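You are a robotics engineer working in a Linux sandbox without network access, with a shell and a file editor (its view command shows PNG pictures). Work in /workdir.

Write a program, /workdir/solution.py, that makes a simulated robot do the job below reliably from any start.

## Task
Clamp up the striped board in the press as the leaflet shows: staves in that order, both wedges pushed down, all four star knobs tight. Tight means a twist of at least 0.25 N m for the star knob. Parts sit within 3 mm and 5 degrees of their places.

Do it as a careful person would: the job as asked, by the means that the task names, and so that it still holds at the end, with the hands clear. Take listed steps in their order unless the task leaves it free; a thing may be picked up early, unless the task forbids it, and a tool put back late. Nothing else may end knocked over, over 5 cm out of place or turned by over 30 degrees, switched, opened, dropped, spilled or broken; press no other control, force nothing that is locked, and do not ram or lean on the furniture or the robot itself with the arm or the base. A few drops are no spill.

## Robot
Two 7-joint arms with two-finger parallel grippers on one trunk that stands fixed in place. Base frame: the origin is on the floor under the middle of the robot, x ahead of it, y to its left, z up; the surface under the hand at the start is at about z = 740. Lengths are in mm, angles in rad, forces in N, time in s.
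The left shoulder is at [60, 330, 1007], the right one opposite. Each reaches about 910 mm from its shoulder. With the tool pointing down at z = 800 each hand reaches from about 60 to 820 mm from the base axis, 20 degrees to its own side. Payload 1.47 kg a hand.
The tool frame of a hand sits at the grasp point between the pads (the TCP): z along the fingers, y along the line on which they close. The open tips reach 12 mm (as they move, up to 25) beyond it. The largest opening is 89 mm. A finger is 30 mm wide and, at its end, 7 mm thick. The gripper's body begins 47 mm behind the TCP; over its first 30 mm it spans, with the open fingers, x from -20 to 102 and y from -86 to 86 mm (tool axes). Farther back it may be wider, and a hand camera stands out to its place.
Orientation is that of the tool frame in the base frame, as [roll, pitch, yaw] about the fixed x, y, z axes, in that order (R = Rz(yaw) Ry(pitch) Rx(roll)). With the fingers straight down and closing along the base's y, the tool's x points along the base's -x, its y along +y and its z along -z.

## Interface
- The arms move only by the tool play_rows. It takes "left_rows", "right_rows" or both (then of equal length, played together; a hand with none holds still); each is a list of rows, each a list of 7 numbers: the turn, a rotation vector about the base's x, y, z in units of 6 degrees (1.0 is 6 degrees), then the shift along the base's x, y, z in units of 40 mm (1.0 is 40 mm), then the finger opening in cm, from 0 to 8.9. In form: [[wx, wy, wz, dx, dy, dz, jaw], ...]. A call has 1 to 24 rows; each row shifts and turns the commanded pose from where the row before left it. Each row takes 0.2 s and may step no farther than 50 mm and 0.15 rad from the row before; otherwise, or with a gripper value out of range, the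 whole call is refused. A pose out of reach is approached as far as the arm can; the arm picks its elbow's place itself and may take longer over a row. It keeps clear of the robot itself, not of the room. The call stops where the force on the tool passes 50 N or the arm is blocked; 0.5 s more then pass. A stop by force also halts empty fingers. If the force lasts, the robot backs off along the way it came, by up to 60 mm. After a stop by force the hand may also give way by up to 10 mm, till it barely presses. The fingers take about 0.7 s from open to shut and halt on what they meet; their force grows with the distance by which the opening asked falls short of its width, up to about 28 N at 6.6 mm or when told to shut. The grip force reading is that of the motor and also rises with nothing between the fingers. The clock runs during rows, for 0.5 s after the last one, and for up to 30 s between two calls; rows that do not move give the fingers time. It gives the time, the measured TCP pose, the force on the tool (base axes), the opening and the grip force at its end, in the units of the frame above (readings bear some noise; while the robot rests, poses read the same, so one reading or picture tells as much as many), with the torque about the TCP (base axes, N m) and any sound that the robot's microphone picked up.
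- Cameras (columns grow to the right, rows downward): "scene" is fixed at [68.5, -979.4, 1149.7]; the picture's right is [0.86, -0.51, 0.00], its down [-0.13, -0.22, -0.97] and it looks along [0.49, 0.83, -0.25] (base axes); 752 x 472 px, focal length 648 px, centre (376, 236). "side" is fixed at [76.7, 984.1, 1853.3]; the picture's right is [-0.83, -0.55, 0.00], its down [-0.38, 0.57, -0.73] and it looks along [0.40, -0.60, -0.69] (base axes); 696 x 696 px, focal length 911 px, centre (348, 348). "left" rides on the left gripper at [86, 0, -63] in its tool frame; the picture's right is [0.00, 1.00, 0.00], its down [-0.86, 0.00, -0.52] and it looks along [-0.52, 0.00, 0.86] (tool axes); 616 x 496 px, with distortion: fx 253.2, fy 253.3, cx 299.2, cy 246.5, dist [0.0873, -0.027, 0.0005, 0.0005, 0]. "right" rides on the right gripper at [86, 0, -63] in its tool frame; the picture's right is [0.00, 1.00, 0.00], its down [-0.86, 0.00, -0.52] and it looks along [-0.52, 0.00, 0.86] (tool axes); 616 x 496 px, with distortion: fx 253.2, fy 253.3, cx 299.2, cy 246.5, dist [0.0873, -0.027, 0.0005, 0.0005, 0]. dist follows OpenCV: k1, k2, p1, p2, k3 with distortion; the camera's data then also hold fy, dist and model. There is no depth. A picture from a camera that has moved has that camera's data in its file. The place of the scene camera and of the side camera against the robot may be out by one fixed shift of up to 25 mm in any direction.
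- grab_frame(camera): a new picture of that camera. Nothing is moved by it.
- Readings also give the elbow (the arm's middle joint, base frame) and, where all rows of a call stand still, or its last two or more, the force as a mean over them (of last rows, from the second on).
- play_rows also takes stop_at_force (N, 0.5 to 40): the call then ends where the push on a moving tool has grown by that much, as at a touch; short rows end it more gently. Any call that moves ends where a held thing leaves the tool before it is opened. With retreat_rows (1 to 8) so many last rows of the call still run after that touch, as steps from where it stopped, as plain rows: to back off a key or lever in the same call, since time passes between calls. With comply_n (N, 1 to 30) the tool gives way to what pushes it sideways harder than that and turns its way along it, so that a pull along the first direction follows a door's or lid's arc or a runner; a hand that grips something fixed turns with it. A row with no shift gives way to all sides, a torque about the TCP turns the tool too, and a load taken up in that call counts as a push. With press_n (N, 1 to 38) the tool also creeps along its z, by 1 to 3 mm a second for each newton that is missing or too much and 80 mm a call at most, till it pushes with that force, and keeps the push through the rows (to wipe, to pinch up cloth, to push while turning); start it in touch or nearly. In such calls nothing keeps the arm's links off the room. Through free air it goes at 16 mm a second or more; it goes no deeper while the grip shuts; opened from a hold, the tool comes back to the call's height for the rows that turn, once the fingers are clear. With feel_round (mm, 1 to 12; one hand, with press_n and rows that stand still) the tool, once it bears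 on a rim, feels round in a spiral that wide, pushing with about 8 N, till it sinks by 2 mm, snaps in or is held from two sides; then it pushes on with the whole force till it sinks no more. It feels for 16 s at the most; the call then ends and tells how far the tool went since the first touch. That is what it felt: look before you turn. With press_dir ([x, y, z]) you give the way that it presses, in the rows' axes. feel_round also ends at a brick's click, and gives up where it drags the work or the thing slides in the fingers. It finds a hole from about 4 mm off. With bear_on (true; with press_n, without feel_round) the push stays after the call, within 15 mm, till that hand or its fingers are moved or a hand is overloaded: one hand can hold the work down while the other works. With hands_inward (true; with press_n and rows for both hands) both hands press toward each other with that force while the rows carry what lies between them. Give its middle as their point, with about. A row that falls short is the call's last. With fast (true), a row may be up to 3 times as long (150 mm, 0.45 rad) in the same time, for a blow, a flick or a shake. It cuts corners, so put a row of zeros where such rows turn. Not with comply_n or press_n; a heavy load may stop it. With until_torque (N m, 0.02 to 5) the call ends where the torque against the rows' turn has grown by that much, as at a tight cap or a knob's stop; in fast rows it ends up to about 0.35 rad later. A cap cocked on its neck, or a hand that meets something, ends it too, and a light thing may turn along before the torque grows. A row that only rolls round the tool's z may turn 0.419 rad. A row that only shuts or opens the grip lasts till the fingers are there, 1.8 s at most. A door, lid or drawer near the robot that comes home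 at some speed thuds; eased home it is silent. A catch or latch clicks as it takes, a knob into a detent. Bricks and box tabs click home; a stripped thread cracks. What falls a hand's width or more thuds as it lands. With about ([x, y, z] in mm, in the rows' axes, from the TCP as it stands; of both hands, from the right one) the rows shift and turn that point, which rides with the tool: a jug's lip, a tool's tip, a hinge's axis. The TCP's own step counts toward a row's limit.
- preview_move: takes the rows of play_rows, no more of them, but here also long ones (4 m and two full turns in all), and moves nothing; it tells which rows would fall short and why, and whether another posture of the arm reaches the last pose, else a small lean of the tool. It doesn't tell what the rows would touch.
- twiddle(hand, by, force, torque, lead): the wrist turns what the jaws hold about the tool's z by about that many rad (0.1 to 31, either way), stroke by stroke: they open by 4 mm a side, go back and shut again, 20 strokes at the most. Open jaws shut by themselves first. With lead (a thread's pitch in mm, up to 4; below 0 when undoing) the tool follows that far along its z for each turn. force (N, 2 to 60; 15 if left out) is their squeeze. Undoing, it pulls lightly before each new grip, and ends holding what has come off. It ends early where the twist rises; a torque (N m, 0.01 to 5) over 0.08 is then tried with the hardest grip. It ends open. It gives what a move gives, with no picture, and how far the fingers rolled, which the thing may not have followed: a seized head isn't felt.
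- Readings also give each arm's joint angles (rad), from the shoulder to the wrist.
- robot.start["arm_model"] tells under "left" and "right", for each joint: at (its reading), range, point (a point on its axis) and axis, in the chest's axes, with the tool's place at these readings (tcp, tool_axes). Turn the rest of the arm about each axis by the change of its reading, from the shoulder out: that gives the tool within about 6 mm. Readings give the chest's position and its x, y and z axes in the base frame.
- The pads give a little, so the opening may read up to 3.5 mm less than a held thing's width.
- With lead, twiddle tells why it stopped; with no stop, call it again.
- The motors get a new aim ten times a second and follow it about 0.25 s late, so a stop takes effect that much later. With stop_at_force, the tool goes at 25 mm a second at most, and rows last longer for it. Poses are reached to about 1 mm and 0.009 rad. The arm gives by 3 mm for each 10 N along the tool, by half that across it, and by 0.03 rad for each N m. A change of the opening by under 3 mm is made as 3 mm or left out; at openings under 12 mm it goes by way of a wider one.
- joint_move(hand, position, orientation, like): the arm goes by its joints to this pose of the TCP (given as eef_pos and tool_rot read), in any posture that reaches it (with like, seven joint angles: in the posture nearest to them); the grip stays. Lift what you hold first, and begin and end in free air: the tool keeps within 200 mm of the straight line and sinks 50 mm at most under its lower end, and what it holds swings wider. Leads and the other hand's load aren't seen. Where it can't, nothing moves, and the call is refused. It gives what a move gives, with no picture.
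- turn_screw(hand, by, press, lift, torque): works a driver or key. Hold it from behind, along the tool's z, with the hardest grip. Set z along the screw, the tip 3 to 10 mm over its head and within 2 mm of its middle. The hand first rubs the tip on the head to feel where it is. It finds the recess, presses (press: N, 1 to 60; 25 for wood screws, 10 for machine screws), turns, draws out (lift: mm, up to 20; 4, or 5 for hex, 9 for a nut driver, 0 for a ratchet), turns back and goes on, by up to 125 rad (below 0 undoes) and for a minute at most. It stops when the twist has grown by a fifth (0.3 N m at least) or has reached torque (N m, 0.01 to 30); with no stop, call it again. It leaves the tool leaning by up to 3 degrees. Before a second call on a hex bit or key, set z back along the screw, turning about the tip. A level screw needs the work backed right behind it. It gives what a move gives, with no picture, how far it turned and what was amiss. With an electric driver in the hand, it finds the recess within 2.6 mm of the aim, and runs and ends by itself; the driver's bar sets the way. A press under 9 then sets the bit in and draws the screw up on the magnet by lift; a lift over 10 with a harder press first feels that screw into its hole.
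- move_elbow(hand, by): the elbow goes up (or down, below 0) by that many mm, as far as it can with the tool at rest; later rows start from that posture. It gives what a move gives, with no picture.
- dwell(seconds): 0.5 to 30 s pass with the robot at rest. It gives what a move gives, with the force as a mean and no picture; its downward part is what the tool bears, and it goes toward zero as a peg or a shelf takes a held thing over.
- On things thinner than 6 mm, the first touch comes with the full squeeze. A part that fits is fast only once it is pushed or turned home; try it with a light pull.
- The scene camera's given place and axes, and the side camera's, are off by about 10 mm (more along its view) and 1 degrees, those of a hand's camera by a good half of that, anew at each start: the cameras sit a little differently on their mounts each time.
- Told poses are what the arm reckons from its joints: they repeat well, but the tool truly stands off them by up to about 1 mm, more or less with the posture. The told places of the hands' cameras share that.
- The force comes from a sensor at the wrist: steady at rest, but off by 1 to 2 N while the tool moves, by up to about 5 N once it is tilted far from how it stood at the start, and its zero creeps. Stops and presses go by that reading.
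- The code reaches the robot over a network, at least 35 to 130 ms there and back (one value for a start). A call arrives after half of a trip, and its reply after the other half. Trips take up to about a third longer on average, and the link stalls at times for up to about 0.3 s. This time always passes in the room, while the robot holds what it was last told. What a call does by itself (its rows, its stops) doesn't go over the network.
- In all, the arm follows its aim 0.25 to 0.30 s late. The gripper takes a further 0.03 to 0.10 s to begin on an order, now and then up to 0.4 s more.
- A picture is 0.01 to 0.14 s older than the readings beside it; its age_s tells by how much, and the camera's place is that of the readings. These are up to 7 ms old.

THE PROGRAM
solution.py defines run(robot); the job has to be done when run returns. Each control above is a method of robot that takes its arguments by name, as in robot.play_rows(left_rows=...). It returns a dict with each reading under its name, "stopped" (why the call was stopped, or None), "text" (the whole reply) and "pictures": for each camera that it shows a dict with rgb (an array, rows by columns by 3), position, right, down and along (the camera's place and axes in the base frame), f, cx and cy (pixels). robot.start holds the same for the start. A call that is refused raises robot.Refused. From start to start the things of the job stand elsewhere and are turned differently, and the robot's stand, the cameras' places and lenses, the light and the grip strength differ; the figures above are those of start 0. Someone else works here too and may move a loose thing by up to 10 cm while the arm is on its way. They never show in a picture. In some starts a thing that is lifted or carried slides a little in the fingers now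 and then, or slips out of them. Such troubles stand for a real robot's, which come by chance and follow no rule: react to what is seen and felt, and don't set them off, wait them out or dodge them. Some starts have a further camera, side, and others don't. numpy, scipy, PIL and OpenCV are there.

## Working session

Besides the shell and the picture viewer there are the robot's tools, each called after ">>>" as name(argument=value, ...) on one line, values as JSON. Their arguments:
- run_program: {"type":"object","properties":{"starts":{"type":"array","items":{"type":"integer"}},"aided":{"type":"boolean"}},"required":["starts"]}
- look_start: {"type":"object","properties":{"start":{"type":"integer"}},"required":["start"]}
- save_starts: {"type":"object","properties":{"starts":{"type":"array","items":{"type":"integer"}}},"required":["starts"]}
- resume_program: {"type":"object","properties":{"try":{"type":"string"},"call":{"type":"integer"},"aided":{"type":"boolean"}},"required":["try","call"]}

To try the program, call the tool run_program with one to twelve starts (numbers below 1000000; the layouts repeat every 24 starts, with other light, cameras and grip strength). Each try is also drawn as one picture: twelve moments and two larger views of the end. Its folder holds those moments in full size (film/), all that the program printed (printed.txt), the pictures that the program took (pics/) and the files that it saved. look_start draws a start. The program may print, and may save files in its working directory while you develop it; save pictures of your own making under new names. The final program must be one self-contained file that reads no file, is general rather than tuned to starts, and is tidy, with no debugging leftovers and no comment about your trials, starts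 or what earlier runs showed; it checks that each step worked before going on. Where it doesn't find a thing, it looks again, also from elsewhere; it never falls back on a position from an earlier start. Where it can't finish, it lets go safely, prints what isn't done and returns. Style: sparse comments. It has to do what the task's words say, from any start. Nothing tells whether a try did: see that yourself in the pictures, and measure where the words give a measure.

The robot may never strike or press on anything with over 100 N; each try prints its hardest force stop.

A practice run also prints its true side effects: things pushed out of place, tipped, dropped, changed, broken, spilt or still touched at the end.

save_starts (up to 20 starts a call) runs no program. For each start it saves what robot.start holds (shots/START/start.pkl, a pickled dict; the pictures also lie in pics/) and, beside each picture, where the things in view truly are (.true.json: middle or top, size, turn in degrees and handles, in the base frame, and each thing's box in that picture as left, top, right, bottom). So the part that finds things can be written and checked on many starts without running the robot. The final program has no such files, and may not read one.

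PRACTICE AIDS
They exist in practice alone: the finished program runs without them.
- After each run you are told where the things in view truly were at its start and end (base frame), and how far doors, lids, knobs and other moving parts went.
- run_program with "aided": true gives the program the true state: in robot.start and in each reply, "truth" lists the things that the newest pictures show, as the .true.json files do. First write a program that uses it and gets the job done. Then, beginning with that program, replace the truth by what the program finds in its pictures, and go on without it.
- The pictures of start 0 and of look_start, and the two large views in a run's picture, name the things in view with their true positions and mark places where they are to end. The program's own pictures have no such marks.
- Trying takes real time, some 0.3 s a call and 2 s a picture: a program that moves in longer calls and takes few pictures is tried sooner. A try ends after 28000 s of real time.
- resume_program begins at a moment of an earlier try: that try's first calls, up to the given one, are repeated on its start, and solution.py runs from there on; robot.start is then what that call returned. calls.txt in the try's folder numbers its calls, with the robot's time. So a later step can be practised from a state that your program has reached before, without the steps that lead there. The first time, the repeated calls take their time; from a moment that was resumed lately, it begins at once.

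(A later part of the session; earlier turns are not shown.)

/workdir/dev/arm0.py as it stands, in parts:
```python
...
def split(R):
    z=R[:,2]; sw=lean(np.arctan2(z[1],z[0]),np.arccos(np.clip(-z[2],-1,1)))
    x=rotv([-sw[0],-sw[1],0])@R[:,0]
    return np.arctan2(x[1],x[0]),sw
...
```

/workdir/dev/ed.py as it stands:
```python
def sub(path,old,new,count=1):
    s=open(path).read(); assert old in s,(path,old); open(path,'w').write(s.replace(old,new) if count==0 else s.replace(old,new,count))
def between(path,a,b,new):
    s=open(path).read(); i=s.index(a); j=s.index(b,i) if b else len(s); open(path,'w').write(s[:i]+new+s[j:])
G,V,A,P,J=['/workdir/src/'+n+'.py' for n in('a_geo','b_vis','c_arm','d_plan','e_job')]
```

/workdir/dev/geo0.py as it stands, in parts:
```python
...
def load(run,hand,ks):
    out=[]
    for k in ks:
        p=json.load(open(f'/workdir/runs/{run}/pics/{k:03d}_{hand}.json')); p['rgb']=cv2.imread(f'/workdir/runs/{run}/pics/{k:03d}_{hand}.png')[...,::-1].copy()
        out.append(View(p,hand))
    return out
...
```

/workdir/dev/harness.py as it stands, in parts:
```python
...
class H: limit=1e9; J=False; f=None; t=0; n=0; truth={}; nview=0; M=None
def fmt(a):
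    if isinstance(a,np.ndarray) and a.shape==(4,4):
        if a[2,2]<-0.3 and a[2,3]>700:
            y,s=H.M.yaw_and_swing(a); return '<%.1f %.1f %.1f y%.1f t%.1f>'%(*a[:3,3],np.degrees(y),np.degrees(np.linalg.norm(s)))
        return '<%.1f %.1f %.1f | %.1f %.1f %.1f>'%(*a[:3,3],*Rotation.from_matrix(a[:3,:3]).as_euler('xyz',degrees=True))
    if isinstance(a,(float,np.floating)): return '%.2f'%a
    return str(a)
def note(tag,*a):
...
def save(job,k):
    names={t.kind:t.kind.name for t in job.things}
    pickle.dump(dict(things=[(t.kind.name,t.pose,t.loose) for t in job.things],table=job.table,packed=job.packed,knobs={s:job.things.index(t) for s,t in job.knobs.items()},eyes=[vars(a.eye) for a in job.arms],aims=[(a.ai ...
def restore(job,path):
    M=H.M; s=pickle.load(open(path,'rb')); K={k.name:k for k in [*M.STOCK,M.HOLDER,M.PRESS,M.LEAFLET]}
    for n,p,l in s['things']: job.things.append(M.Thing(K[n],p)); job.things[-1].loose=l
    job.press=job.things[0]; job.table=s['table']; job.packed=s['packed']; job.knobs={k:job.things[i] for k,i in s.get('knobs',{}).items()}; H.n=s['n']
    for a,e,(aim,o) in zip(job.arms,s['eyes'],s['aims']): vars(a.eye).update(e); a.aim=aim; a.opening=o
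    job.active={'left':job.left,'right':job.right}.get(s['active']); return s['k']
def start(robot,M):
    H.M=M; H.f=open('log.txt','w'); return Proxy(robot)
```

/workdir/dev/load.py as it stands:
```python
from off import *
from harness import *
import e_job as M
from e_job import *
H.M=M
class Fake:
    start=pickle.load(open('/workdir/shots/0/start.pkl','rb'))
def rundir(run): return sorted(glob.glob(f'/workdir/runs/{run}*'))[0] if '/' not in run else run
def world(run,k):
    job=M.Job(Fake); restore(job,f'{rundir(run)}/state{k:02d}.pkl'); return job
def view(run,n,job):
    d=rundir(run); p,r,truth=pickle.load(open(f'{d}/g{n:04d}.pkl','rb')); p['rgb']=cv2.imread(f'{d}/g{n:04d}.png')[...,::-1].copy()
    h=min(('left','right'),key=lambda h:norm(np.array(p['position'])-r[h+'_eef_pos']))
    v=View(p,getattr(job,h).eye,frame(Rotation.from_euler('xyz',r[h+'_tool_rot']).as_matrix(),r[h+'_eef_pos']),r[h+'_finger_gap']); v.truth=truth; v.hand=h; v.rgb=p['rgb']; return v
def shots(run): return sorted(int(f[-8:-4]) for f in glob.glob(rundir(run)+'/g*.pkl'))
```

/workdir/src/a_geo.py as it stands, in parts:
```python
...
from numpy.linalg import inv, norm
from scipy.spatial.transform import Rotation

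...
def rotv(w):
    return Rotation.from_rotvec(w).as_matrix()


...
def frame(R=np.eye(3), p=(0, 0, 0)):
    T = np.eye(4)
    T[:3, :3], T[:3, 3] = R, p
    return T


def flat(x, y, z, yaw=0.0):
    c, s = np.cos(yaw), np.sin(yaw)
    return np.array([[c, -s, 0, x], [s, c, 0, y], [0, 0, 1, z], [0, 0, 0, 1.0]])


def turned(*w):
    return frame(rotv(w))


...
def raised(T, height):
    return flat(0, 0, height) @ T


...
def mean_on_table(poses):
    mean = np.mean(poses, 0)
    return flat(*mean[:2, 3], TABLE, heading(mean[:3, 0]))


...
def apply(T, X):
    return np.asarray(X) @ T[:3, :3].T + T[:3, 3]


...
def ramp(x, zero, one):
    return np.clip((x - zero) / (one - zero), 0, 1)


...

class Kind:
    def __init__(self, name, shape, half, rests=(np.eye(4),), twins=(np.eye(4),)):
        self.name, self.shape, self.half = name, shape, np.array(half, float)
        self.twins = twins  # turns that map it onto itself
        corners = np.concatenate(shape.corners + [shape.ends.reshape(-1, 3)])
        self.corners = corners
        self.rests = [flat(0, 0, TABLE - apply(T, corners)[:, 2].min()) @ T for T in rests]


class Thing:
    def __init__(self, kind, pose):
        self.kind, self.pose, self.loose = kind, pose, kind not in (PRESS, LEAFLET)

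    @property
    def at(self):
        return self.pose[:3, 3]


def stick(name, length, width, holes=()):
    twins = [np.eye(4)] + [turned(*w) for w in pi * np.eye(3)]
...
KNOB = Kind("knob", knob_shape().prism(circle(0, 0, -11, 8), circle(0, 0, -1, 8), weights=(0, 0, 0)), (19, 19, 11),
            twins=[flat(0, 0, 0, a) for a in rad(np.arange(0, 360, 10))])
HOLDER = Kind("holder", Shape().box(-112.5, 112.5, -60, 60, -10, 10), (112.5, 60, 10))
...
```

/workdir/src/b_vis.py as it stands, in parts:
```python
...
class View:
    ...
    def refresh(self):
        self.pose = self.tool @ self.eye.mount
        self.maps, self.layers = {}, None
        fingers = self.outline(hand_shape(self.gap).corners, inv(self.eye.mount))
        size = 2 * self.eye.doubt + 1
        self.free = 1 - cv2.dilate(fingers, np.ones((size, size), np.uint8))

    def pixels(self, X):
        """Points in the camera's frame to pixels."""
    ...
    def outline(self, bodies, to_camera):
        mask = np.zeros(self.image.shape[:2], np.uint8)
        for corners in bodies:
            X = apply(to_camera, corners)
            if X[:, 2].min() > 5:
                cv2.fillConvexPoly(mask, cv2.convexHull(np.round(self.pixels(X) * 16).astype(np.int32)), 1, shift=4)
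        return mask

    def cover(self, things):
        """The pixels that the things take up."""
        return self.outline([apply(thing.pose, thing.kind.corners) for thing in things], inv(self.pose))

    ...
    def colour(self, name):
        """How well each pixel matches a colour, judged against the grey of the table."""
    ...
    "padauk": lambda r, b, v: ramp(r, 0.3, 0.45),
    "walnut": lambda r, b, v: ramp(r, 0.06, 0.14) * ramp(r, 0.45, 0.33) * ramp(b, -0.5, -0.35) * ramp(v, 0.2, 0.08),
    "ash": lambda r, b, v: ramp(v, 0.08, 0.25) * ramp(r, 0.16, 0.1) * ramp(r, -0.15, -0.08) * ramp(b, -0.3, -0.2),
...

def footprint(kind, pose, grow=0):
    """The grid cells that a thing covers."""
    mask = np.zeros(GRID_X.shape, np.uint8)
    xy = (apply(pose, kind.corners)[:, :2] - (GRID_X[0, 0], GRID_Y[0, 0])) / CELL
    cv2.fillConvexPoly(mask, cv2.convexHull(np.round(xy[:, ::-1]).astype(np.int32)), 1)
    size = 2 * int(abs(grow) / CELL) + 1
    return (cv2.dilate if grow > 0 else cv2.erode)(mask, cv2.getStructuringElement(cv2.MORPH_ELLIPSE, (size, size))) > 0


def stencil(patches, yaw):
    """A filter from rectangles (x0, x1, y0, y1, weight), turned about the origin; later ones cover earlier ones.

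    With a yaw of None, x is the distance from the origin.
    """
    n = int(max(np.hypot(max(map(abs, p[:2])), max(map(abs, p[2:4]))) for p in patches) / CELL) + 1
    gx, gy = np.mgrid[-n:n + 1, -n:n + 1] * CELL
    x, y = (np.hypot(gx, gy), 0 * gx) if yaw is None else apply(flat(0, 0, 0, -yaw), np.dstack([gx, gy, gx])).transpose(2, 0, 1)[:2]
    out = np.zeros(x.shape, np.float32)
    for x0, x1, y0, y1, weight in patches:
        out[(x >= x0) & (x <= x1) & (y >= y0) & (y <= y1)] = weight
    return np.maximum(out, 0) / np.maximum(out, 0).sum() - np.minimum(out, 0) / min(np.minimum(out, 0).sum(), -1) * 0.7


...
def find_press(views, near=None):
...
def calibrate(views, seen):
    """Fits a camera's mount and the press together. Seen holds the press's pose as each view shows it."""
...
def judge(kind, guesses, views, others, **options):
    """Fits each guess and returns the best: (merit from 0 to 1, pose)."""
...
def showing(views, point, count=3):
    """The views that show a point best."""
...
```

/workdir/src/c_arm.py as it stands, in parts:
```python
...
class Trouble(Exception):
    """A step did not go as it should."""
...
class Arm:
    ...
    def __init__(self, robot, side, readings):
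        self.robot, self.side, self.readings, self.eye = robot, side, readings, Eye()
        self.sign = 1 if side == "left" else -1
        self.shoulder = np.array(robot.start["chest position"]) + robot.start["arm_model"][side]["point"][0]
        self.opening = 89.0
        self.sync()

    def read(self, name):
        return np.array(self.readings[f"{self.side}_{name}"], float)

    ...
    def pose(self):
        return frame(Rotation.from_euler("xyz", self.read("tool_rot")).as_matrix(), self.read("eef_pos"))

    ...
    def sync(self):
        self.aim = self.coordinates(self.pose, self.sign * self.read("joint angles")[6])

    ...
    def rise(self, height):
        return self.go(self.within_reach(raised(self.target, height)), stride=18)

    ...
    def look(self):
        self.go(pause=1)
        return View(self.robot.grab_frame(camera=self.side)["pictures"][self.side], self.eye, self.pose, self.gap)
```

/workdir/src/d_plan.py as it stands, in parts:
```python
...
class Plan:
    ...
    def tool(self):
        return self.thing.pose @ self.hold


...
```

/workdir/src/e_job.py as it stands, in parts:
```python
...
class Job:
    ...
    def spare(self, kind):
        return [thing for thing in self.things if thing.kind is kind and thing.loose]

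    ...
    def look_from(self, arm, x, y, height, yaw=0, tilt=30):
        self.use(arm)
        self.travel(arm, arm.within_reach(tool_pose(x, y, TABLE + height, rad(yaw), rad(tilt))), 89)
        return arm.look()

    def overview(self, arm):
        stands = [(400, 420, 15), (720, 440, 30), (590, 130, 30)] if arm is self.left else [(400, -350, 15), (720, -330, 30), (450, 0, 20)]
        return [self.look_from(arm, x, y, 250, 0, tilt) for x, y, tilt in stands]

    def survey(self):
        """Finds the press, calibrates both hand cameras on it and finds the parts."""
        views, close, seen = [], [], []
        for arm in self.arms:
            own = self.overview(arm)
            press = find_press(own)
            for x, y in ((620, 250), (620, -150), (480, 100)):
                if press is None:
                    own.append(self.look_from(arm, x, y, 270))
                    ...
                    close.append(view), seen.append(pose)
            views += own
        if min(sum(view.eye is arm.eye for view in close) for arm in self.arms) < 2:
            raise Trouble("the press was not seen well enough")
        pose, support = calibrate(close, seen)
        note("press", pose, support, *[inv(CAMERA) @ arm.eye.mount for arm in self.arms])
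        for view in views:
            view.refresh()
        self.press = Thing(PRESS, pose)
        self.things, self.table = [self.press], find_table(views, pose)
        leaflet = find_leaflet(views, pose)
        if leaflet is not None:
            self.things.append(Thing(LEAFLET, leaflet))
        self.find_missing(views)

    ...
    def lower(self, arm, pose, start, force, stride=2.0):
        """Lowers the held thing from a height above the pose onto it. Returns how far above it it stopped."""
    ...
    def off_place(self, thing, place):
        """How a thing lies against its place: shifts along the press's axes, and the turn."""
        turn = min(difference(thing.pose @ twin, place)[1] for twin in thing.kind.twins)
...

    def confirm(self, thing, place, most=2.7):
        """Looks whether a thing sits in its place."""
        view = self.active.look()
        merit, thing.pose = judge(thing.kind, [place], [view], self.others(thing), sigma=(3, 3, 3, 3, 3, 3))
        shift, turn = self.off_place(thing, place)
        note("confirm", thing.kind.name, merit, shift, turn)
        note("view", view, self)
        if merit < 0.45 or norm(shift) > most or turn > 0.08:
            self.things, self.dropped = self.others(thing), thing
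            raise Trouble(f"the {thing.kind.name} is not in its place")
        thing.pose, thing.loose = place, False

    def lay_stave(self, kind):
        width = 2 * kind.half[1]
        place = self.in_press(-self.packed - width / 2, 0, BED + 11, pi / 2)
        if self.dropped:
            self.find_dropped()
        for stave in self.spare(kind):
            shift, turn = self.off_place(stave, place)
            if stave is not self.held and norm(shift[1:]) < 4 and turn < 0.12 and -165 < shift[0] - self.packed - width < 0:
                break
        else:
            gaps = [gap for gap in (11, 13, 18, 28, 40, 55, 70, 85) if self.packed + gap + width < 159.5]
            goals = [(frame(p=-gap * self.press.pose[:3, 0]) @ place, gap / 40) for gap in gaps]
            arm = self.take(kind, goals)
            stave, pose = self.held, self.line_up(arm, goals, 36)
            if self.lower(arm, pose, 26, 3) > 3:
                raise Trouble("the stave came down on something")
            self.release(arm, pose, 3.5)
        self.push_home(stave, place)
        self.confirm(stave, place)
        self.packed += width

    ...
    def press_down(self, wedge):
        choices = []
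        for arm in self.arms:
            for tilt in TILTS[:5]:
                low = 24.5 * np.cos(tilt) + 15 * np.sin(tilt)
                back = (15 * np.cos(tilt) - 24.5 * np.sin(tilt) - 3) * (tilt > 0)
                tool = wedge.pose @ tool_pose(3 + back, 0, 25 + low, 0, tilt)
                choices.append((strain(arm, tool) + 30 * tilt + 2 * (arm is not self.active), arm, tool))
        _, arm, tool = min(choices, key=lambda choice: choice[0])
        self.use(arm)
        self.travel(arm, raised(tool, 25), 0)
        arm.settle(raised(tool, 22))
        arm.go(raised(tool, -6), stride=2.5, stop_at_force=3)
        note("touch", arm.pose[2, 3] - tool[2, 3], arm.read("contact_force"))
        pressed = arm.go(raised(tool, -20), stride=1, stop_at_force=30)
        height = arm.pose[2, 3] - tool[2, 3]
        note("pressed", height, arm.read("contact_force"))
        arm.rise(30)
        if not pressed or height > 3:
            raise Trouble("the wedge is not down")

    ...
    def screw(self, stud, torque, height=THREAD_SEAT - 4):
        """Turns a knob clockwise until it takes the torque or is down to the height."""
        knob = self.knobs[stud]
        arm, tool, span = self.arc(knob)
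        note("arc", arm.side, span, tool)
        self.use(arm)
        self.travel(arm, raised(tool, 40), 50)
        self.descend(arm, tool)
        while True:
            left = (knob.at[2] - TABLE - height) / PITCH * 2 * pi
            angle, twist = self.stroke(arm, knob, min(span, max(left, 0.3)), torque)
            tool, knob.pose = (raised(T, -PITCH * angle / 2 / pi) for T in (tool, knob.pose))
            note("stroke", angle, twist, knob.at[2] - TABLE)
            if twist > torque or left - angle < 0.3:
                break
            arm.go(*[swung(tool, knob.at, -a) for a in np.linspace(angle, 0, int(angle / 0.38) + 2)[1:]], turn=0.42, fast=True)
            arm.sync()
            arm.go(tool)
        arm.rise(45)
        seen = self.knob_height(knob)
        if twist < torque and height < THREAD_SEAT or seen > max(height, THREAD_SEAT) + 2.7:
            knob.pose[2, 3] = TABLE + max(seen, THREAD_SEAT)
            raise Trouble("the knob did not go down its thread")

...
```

```bash
cd /workdir/dev; cat > e2.py <<'E'
from ed import *
sub(A,'''        self.opening = 89.0
        self.sync()''','''        self.opening, self.bias = 89.0, np.zeros(3)
        self.sync()''')
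sub(A,'''self.read("tool_rot")).as_matrix(), self.read("eef_pos"))''','''self.read("tool_rot")).as_matrix(), self.read("eef_pos") + self.bias)''')
between(J,'    def survey(self):','        self.press = Thing(PRESS','''    def sight_press(self, arm):
        """Looks over the table and calibrates the arm's camera on the press. Returns the views and the press's pose."""
        views = self.overview(arm)
        press = find_press(views)
        for x, y in ((620, 250), (620, -150), (480, 100)):
            if press is None:
                views.append(self.look_from(arm, x, y, 270))
                press = find_press(views)
        if press is None:
            raise Trouble("the press was not found")
        x, y, _ = apply(press, (-120, 0, 0))
        views += [self.look_from(arm, x, y + 15 * (arm.sign - 1), 160, yaw, 15) for yaw in (-80, 80)]
        seen = {view: pose for view in views[2:] if (pose := find_press([view], press)) is not None}
        press, support = calibrate(list(seen), list(seen.values())) if len(seen) > 1 else (None, 0)
        note("press", press, support, inv(CAMERA) @ arm.eye.mount)
        if support < 0.6:
            arm.eye = Eye()
            raise Trouble("the press was not seen well enough")
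        return views, press

    def survey(self):
        """Finds the press and the parts, and makes both arms agree on where the press is."""
        sightings = [self.sight_press(arm) for arm in self.arms]
        pose, views = mean_on_table([press for _, press in sightings]), []
        for arm, (own, press) in zip(self.arms, sightings):
            bias = apply(pose, (-90, 0, 0)) - apply(press, (-90, 0, 0))
            arm.bias, arm.aim[:3] = arm.bias + bias, arm.aim[:3] + bias
            for view in own:
                view.tool = frame(p=bias) @ view.tool
                view.refresh()
            views += own
''')
between(J,'    def confirm(self','    def lay_stave','''    def confirm(self, thing, place, most=3.5):
        """Looks whether a thing sits in its place."""
        view, others = self.active.look(), self.others(thing)
        there, _ = judge(thing.kind, [place], [view], others, sigma=(0.3, 0.3, 0, 0, 0, 0.2), reaches=(4, 3, 2))
        merit, thing.pose = judge(thing.kind, [place], [view], others, sigma=(3, 3, 3, 3, 3, 3))
        shift, turn = self.off_place(thing, place)
        note("confirm", thing.kind.name, there, merit, shift, turn)
        note("view", view, self)
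        if there < max(merit - 0.08, 0.5) and (merit < 0.45 or norm(shift) > most or turn > 0.08):
            self.things, self.dropped = self.others(thing), thing
            raise Trouble(f"the {thing.kind.name} is not in its place")
        thing.pose, thing.loose = place, False

''')
sub(J,'''            if self.lower(arm, pose, 26, 3) > 3:
                raise Trouble("the stave came down on something")
''','''            for side in (0, 1.8, -1.8, 3.6, -3.6):
                if self.lower(arm, pose @ flat(side, 0, 0), 26 if side == 0 else 16, 3) < 3:
                    break
            else:
                arm.rise(25)
                raise Trouble("the stave came down on something")
''')
sub(J,'''        pressed = arm.go(raised(tool, -20), stride=1, stop_at_force=30)
        height = arm.pose[2, 3] - tool[2, 3]
''','''        zero = arm.read("contact_force")[2]
        pressed = arm.go(raised(tool, -24), stride=1.1, stop_at_force=30) or arm.read("contact_force")[2] - zero > 18
        height = arm.pose[2, 3] - tool[2, 3]
''')
sub(J,'''        arm.rise(30)
        if not pressed''','''        arm.sync()
        arm.rise(30)
        if not pressed''')
sub('/workdir/dev/harness.py',"aims=[(a.aim,a.opening) for a in job.arms]","aims=[(a.aim,a.opening) for a in job.arms],bias=[a.bias for a in job.arms]")
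sub('/workdir/dev/harness.py',"    job.active={","    for a,b in zip(job.arms,s.get('bias',[])): a.bias=b\n    job.active={")
sub('/workdir/dev/load.py',"r[h+'_eef_pos']),r[h+'_finger_gap'])","r[h+'_eef_pos']+getattr(job,h).bias),r[h+'_finger_gap'])")
E
python e2.py; python -V; cat > t_bed.py <<'E'
from load import *
ims=[]
for run,k,ns in (('016_start53',1,None),('016_start61',1,None),('016_start60',1,None)):
    job=world(run,k); L=open(rundir(run)+'/log.txt').read().split('\n'); n0=int([l for l in L if ' dropped' in l][0].split()[0])
    ns=[n for n in shots(run) if n>n0][:3]; row=[]
    for n in ns[:2]:
        v=view(run,n,job); w=v.colour('walnut'); r,b,val=v.layers['tone']
        t=[t for t in v.truth if 'walnut' in t['name'] and t['centre'][2]>760][0]
        P=flat(*t['centre'],rad(t['yaw']))
        if t['size'][0]<100: P=P@flat(0,0,0,pi/2)
        m=cv2.erode(v.cover([Thing(STAVES['walnut'],P)]),np.ones((3,3),np.uint8))*v.free>0
        bed=(v.outline([apply(job.press.pose,[(x,y,18) for x in(-160,-10) for y in(-100,100)])],inv(v.pose))*v.free>0)&(cv2.dilate(m*np.uint8(1),np.ones((9,9),np.uint8))==0)
        print(run,n,'walnut',*[np.percentile(a[m],(5,50,95)).round(2).tolist() for a in(r,b,val)],'\n      bed',*[np.percentile(a[bed],(5,50,95)).round(2).tolist() for a in(r,b,val)])
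        row+= [v.rgb[...,::-1],np.dstack([(w*255).astype(np.uint8)]*3)]
    ims.append(np.hstack(row))
cv2.imwrite('/workdir/tmp/bed.jpg',cv2.resize(np.vstack(ims),None,fx=.65,fy=.65,interpolation=cv2.INTER_AREA))
E
python t_bed.py; python - <<'E'
import pickle
s=pickle.load(open('/workdir/shots/0/start.pkl','rb')); m=s['arm_model']['left']
for k in m: print(k,m[k])
E
```

```text
Python 3.13.15
016_start53 58 walnut [0.18, 0.22, 0.26] [-0.16, -0.12, -0.09] [-0.38, -0.16, 0.03] 
      bed [0.03, 0.07, 0.13] [-0.11, -0.04, -0.01] [-0.3, 0.13, 0.25]
016_start53 61 walnut [0.17, 0.22, 0.33] [-0.3, -0.12, -0.09] [-1.35, -0.16, -0.04] 
      bed [0.06, 0.09, 0.13] [-0.13, -0.09, -0.04] [-0.18, -0.03, 0.07]
016_start61 55 walnut [0.18, 0.23, 0.27] [-0.17, -0.14, -0.11] [-0.33, -0.18, -0.02] 
      bed [0.02, 0.06, 0.14] [-0.12, -0.04, -0.01] [-0.3, 0.09, 0.18]
016_start61 58 walnut [0.17, 0.22, 0.32] [-0.27, -0.12, -0.09] [-1.21, -0.21, -0.06] 
      bed [0.05, 0.08, 0.12] [-0.12, -0.07, -0.03] [-0.24, -0.01, 0.09]
016_start60 69 walnut [0.17, 0.21, 0.25] [-0.17, -0.12, -0.08] [-0.48, -0.21, -0.04] 
      bed [0.03, 0.06, 0.09] [-0.07, -0.03, -0.0] [-0.04, 0.14, 0.24]
016_start60 72 walnut [0.15, 0.18, 0.25] [-0.26, -0.1, -0.06] [-0.61, -0.22, 0.06] 
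      bed [0.05, 0.08, 0.13] [-0.11, -0.05, -0.02] [-0.07, 0.05, 0.15]
at [-0.66165, -0.26878, -0.11205, 2.08427, -0.03072, 1.32418, 2.37853]
range [[-3.05433, 3.05433], [-2.02458, 2.05949], [-3.05433, 3.05433], [-0.05236, 3.15905], [-3.05433, 3.05433], [-1.65806, 3.10669], [-3.05433, 3.05433]]
point [[60.0, 330.0, 0.0], [60.0, 330.0, 0.0], [-1.4, 282.2, 282.5], [34.7, 317.7, 296.3], [287.0, 561.9, 288.0], [287.0, 561.9, 288.0], [341.9, 614.4, 191.0]]
axis [[0.0, 0.0, -1.0], [-0.6144, 0.789, 0.0], [0.2095, 0.1631, -0.9641], [-0.6957, 0.7178, -0.0297], [-0.7014, -0.6698, 0.2438], [-0.6906, 0.7233, 0.0002], [-0.0001, -0.0004, 1.0]]
slides [False, False, False, False, False, False, False]
tcp [342.0, 614.5, 41.2]
tool_axes [[-1.0, 0.0008, -0.0001], [0.0008, 1.0, 0.0003], [0.0001, 0.0004, -1.0]]
```

View /workdir/tmp/bed.jpg

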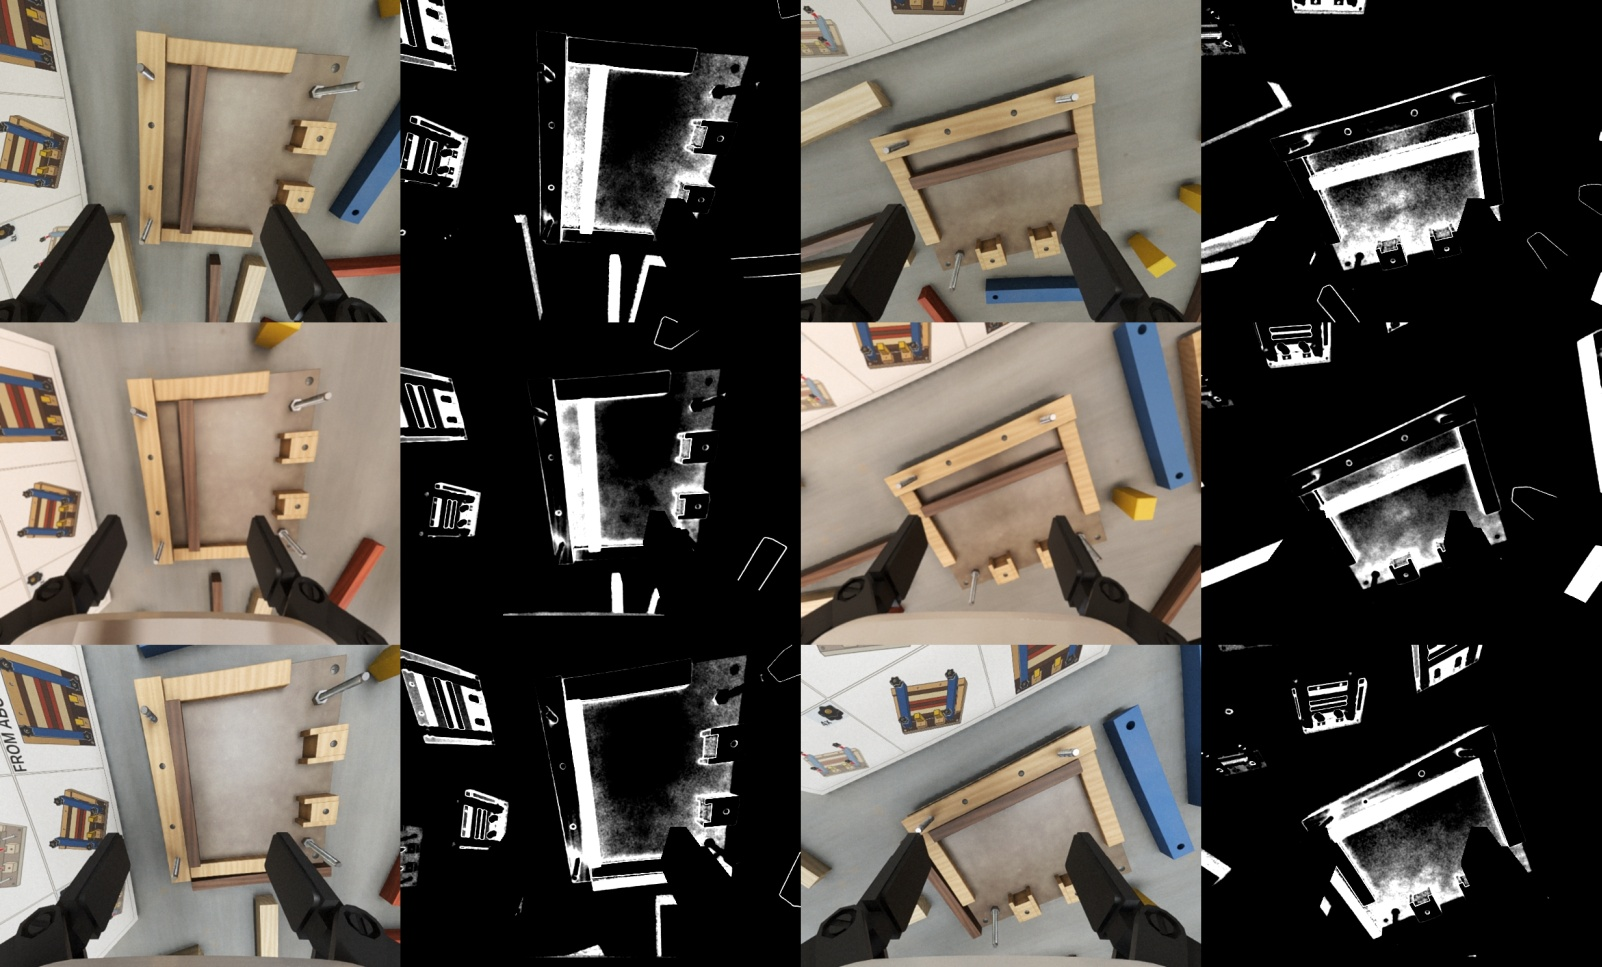

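```bash
cd /workdir/dev; cat > t_tone.py <<'E'
from load import *
from collections import defaultdict
K={'walnut':STAVES['walnut'],'ash':STAVES['ash'],'padauk':STAVES['padauk']}
for d in sorted(glob.glob('/workdir/runs/01[016]*')):
    if not glob.glob(d+'/state01.pkl') or not shots(d): continue
    job=world(d,1); n1=H.n; S=defaultdict(list)
    for n in [n for n in shots(d) if n<=n1]:
        v=view(d,n,job); v.colour('ash'); tone=np.moveaxis(v.layers['tone'],0,2)
        for t in job.things:
            if t.kind.name in K: S[t.kind.name].append(tone[cv2.erode(v.cover([t]),np.ones((3,3),np.uint8))*v.free>0])
        for name,box in (('bed',[(x,y,18) for x in(-150,-10) for y in(-100,100)]),('pine',[(x,y,36) for x in(3,27) for y in(-80,80)])):
            S[name].append(tone[v.outline([apply(job.press.pose,box)],inv(v.pose))*v.free>0])
    s=d[-11:]
    for name,fs in (('walnut',[lambda r,b,v:r]),('bed',[lambda r,b,v:r,lambda r,b,v:r-b,lambda r,b,v:v]),('ash',[lambda r,b,v:r,lambda r,b,v:r-b,lambda r,b,v:v]),('pine',[lambda r,b,v:r-b])):
        a=np.concatenate(S[name]); s+=' |%s '%name[0]+' ; '.join('%d %d %d'%tuple(100*np.percentile(f(*a.T),(10,50,90))) for f in fs)
    print(s)
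E
python t_tone.py
```

```text
010_start16 |w 13 20 26 |b 8 11 14 ; 14 22 27 ; -30 -15 -4 |a 6 7 15 ; 12 17 38 ; -36 30 40 |p 26 34 39
/010_start5 |w 16 23 28 |b 7 12 15 ; 12 24 28 ; -31 -7 9 |a 2 4 14 ; 8 14 36 ; -32 38 45 |p 28 33 40
011_start16 |w 13 20 26 |b 8 11 14 ; 14 22 27 ; -30 -15 -4 |a 6 7 15 ; 12 17 38 ; -36 30 40 |p 26 34 39
/011_start2 |w 16 24 29 |b 6 11 14 ; 11 22 27 ; -26 -7 5 |a 4 6 15 ; 12 17 38 ; -31 33 37 |p 25 33 39
011_start21 |w 17 22 28 |b 8 11 14 ; 14 24 28 ; -33 -12 0 |a 1 5 14 ; 8 14 34 ; -25 36 42 |p 28 33 38
/011_start5 |w 16 23 28 |b 7 12 15 ; 12 24 28 ; -31 -7 10 |a 2 4 14 ; 8 14 36 ; -33 38 45 |p 28 33 39
016_start48 |w 15 21 27 |b 5 10 13 ; 9 20 26 ; -28 -10 2 |a 4 5 13 ; 10 13 37 ; -29 25 29 |p 21 25 31
016_start51 |w 16 24 28 |b 7 11 15 ; 12 24 28 ; -27 -8 5 |a 2 4 14 ; 8 12 35 ; -16 37 42 |p 24 31 37
016_start53 |w 16 22 27 |b 7 12 15 ; 13 24 28 ; -27 -10 4 |a 2 5 14 ; 6 13 36 ; -25 39 44 |p 19 30 37
016_start58 |w 17 24 29 |b 6 11 14 ; 10 23 27 ; -26 -7 7 |a 4 6 16 ; 11 17 40 ; -55 35 41 |p 28 33 39
016_start60 |w 13 22 30 |b 6 11 14 ; 9 22 27 ; -32 -7 7 |a 4 6 13 ; 12 16 36 ; -22 32 37 |p 28 33 38
016_start61 |w 13 22 28 |b 6 11 15 ; 12 24 28 ; -25 -6 4 |a 0 2 12 ; 4 8 31 ; -12 34 36 |p 20 27 33
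016_start63 |w 14 21 27 |b 7 10 14 ; 11 21 26 ; -30 -11 1 |a 6 7 13 ; 14 18 35 ; -27 34 38 |p 28 34 39
016_start65 |w 11 20 27 |b 6 11 14 ; 11 23 28 ; -27 -7 6 |a 3 5 14 ; 8 13 41 ; -18 33 37 |p 24 30 36
```

```bash
cd /workdir/dev; cat > e3.py <<'E'
from ed import *
sub(G,'from scipy.spatial.transform import Rotation','from scipy.spatial import ConvexHull\nfrom scipy.spatial.transform import Rotation')
between(G,'class Kind:','class Thing:','''class Kind:
    def __init__(self, name, shape, half, twins=(np.eye(4),), topple=pi / 2):
        self.name, self.shape, self.half, self.long = name, shape, np.array(half, float), half[0] > 50
        self.twins = twins  # turns that map it onto itself
        self.corners = np.concatenate(shape.corners + [shape.ends.reshape(-1, 3)])
        self.rests = [raised(T, TABLE - apply(T, self.corners)[:, 2].min()) for T in (np.eye(4), turned(0, topple, 0))]

    def turns_needed(self, pose):
        """How many quarter turns in the fingers get it upright; a stick goes from its side by way of its end."""
        up = pose[2, :3]
        return (1, 2, 0)[np.argmax(abs(up))] if self.long else int(up[2] < 0.88) + int(up[2] < -0.5)

    def apart(self, A, B):
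        """How far apart two of its poses are: (mm, rad)."""
        traces = np.einsum("ij,tkj,ik->t", B[:3, :3], np.array(self.twins)[:, :3, :3], A[:3, :3])
        return norm(A[:3, 3] - B[:3, 3]), np.arccos(np.clip((traces.max() - 1) / 2, -1, 1))


''')
sub(G,"twins=[flat(0, 0, 0, a) for a in rad(np.arange(0, 360, 10))])","twins=[flat(0, 0, 0, a) for a in rad(np.arange(0, 360, 10))], topple=rad(80))")
sub(V,'"walnut": lambda r, b, v: ramp(r, 0.06, 0.14)','"walnut": lambda r, b, v: ramp(r, 0.1, 0.17)')
between(V,'def footprint(','def stencil','''def ground_cells(points):
    """The grid cells under the convex hull of the points."""
    xy = (points[:, :2] - (GRID_X[0, 0], GRID_Y[0, 0])) / CELL
    return cv2.fillConvexPoly(np.zeros(GRID_X.shape, np.uint8), cv2.convexHull(np.round(xy[:, ::-1]).astype(np.int32)), 1)


def footprint(kind, pose, grow=0):
    size = 2 * int(grow / CELL) + 1
    return cv2.dilate(ground_cells(apply(pose, kind.corners)), cv2.getStructuringElement(cv2.MORPH_ELLIPSE, (size, size))) > 0


def height_map(things):
    heights = np.full(GRID_X.shape, TABLE, np.float32)
    for thing in things:
        for corners in thing.kind.shape.corners if thing.kind is not LEAFLET else ():
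            corners = apply(thing.pose, corners)
            heights = np.maximum(heights, ground_cells(corners) * np.float32(corners[:, 2].max()))
    return cv2.erode(heights, np.ones((3, 3), np.uint8))


''')
open(V,'a').write('''

def likely_poses(kind, views, others, near, radius):
    """Poses of any orientation about a point in which the thing's surface has its colour in all views, the best first."""
    rng, hull = np.random.default_rng(0), ConvexHull(kind.corners)
    faces = kind.corners[hull.simplices]
    areas = norm(np.cross(faces[:, 1] - faces[:, 0], faces[:, 2] - faces[:, 0]), axis=1)
    chosen = rng.choice(len(faces), 90, p=areas / areas.sum())
    skin, normals = np.einsum("nk,nkj->nj", rng.dirichlet([0.5] * 3, 90), faces[chosen]), hull.equations[chosen, :3]
    heights, unknown = height_map(others), 0.35
    known = [thing for thing in others if thing.kind in (kind, LEAFLET)]
    layers = [cv2.GaussianBlur(np.where(view.free > view.cover(known), view.colour(kind.name), unknown), (0, 0), 1.5) for view in views]

    def sample(layer, places, border):
        return cv2.remap(layer, places.astype(np.float32), None, cv2.INTER_LINEAR, borderValue=border)

    def fitness(X):
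        colour = np.mean([sample(layer, view.pixels(apply(inv(view.pose), X)), unknown) for view, layer in zip(views, layers)], 0)
        ground = sample(heights, (X[..., 1::-1] - (GRID_Y[0, 0], GRID_X[0, 0])) / CELL, TABLE)
        return colour - ramp(ground - X[..., 2], 1, 8)

    def score(R, p):
        weight = 0.4 + np.maximum(R[:, 2] @ normals.T, 0)
        return (fitness(skin @ R.transpose(0, 2, 1) + p[:, None]) * weight).sum(1) / weight.sum(1)

    seeds = rng.uniform((near[0] - radius, near[1] - radius, TABLE + 5), (near[0] + radius, near[1] + radius, TABLE + 95), (400, 500, 3))
    p = seeds.reshape(-1, 3)[np.argsort(-fitness(seeds), axis=None)[:2000]]
    angles = rng.uniform(-pi, pi, (len(p), 3)) * (1, 0.04 if kind.long else 0.5, 1)
    R = Rotation.from_euler("xyz", angles).as_matrix()
    best = score(R, p)
    for size, keep in ((8, 800), (5, 500), (3, 300), (2, 200), (1, 200)):
        for _ in range(14):
            steps = rng.normal(0, size, (2, len(p), 3)) * (rng.random((2, len(p), 3)) < 0.4)
            p2 = p + np.einsum("nij,nj->ni", R, steps[0] * (3 if kind.long else 1, 1, 1))
            R2 = R @ rotv(steps[1] / np.maximum(np.roll(kind.half, 1), np.roll(kind.half, 2)))
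            new = score(R2, p2)
            better = new > best
            R[better], p[better], best[better] = R2[better], p2[better], new[better]
        order = np.argsort(-best)[:keep]
        R, p, best = R[order], p[order], best[order]
    poses = []
    for pose in map(frame, R[best > 0.45], p[best > 0.45]):
        if not any(np.less(kind.apart(pose, other), (8, 0.4)).all() for other in poses):
            poses.append(pose)
    return poses


def locate(kind, views, others, near, radius):
    """Finds a thing that may lie any way and on top of others. Returns (merit, pose)."""
    guesses = likely_poses(kind, views, others, near, radius)[:16]
    if not guesses:
        return 0.0, None
    options = dict(sigma=(6, 6, 6, 20, 20, 20), reaches=(8, 6, 5, 4, 3, 2))
    pose = judge(kind, guesses, views, others, **options)[1]
    turns = [np.eye(4), turned(pi / 2, 0, 0)]
    if not kind.long:
        turns = [turned(*w) for w in Rotation.create_group("O").as_rotvec()]
    return judge(kind, [pose @ turn for turn in turns], views, others, **options)
''')
E
python e3.py; cat > t_loc.py <<'E'
from load import *
import sys
K={k.name:k for k in STOCK}
def cases(run):
    L=open(rundir(run)+'/log.txt').read().split('\n'); k=0
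    for l in L:
        w=l.split()
        if len(w)>3 and w[2]=='STEP': k=int(w[3])
        if len(w)>3 and w[2]=='dropped': yield k,int(w[0]),K[w[3]],np.array([float(w[4][1:]),float(w[5]),float(w[6])])
ims=[]
for run in sys.argv[1:]:
  for k,n0,kind,near in cases(run):
    job=world(run,k); V=[view(run,n,job) for n in shots(run) if n>n0][:3]
    truth=[t for v in V for t in v.truth if kind.name in t['name']]
    # the lost one is the modelled one with no true thing at its place
    lost=max(job.spare(kind),key=lambda t:min([norm(t.at[:2]-u['centre'][:2]) for u in truth])*(len(showing(V,t.at))>0)+1e-3)
    others=job.others(lost); t0=time.time(); m,p=locate(kind,V,others,near,200)
    u=min(truth,key=lambda u:norm(u['centre']-(p[:3,3] if p is not None else near)))
    print(run,kind.name,'%.2f'%m,fmt(p),'| true',u['centre'],u['size'],u['yaw'],u['tilt'],'%.1fs'%(time.time()-t0))
E
python t_loc.py 016_start53 016_start61 016_start60 016_start48 016_start65
```

```text
016_start53 walnut 0.88 <692.6 150.4 769.0 | 1.5 -0.3 -90.0> | true [692.0, 150.0, 769.0] [220.0, 18.0, 22.0] -90.0 0 1.7s
016_start61 walnut 0.88 <692.7 51.3 768.1 | 1.0 -0.1 -90.8> | true [692.0, 51.0, 769.0] [220.0, 18.0, 22.0] 89.0 0 1.7s
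016_start60 walnut 0.86 <721.4 -0.5 771.2 y90.0 t1.8> | true [721.0, -1.0, 769.0] [220.0, 18.0, 22.0] -90.0 0 1.7s
016_start48 padauk 0.87 <641.1 101.2 769.2 | -7.4 -0.4 89.9> | true [640.0, 101.0, 769.0] [220.0, 16.0, 22.0] 90.0 0 1.6s
016_start65 padauk 0.95 <391.5 294.0 752.0 y162.6 t0.2> | true [391.0, 294.0, 751.0] [220.0, 16.0, 22.0] -17.0 0 1.6s
016_start65 padauk 0.88 <641.3 48.9 770.1 | 8.5 0.1 -90.1> | true [640.0, 49.0, 769.0] [220.0, 16.0, 22.0] 90.0 0 1.6s
```

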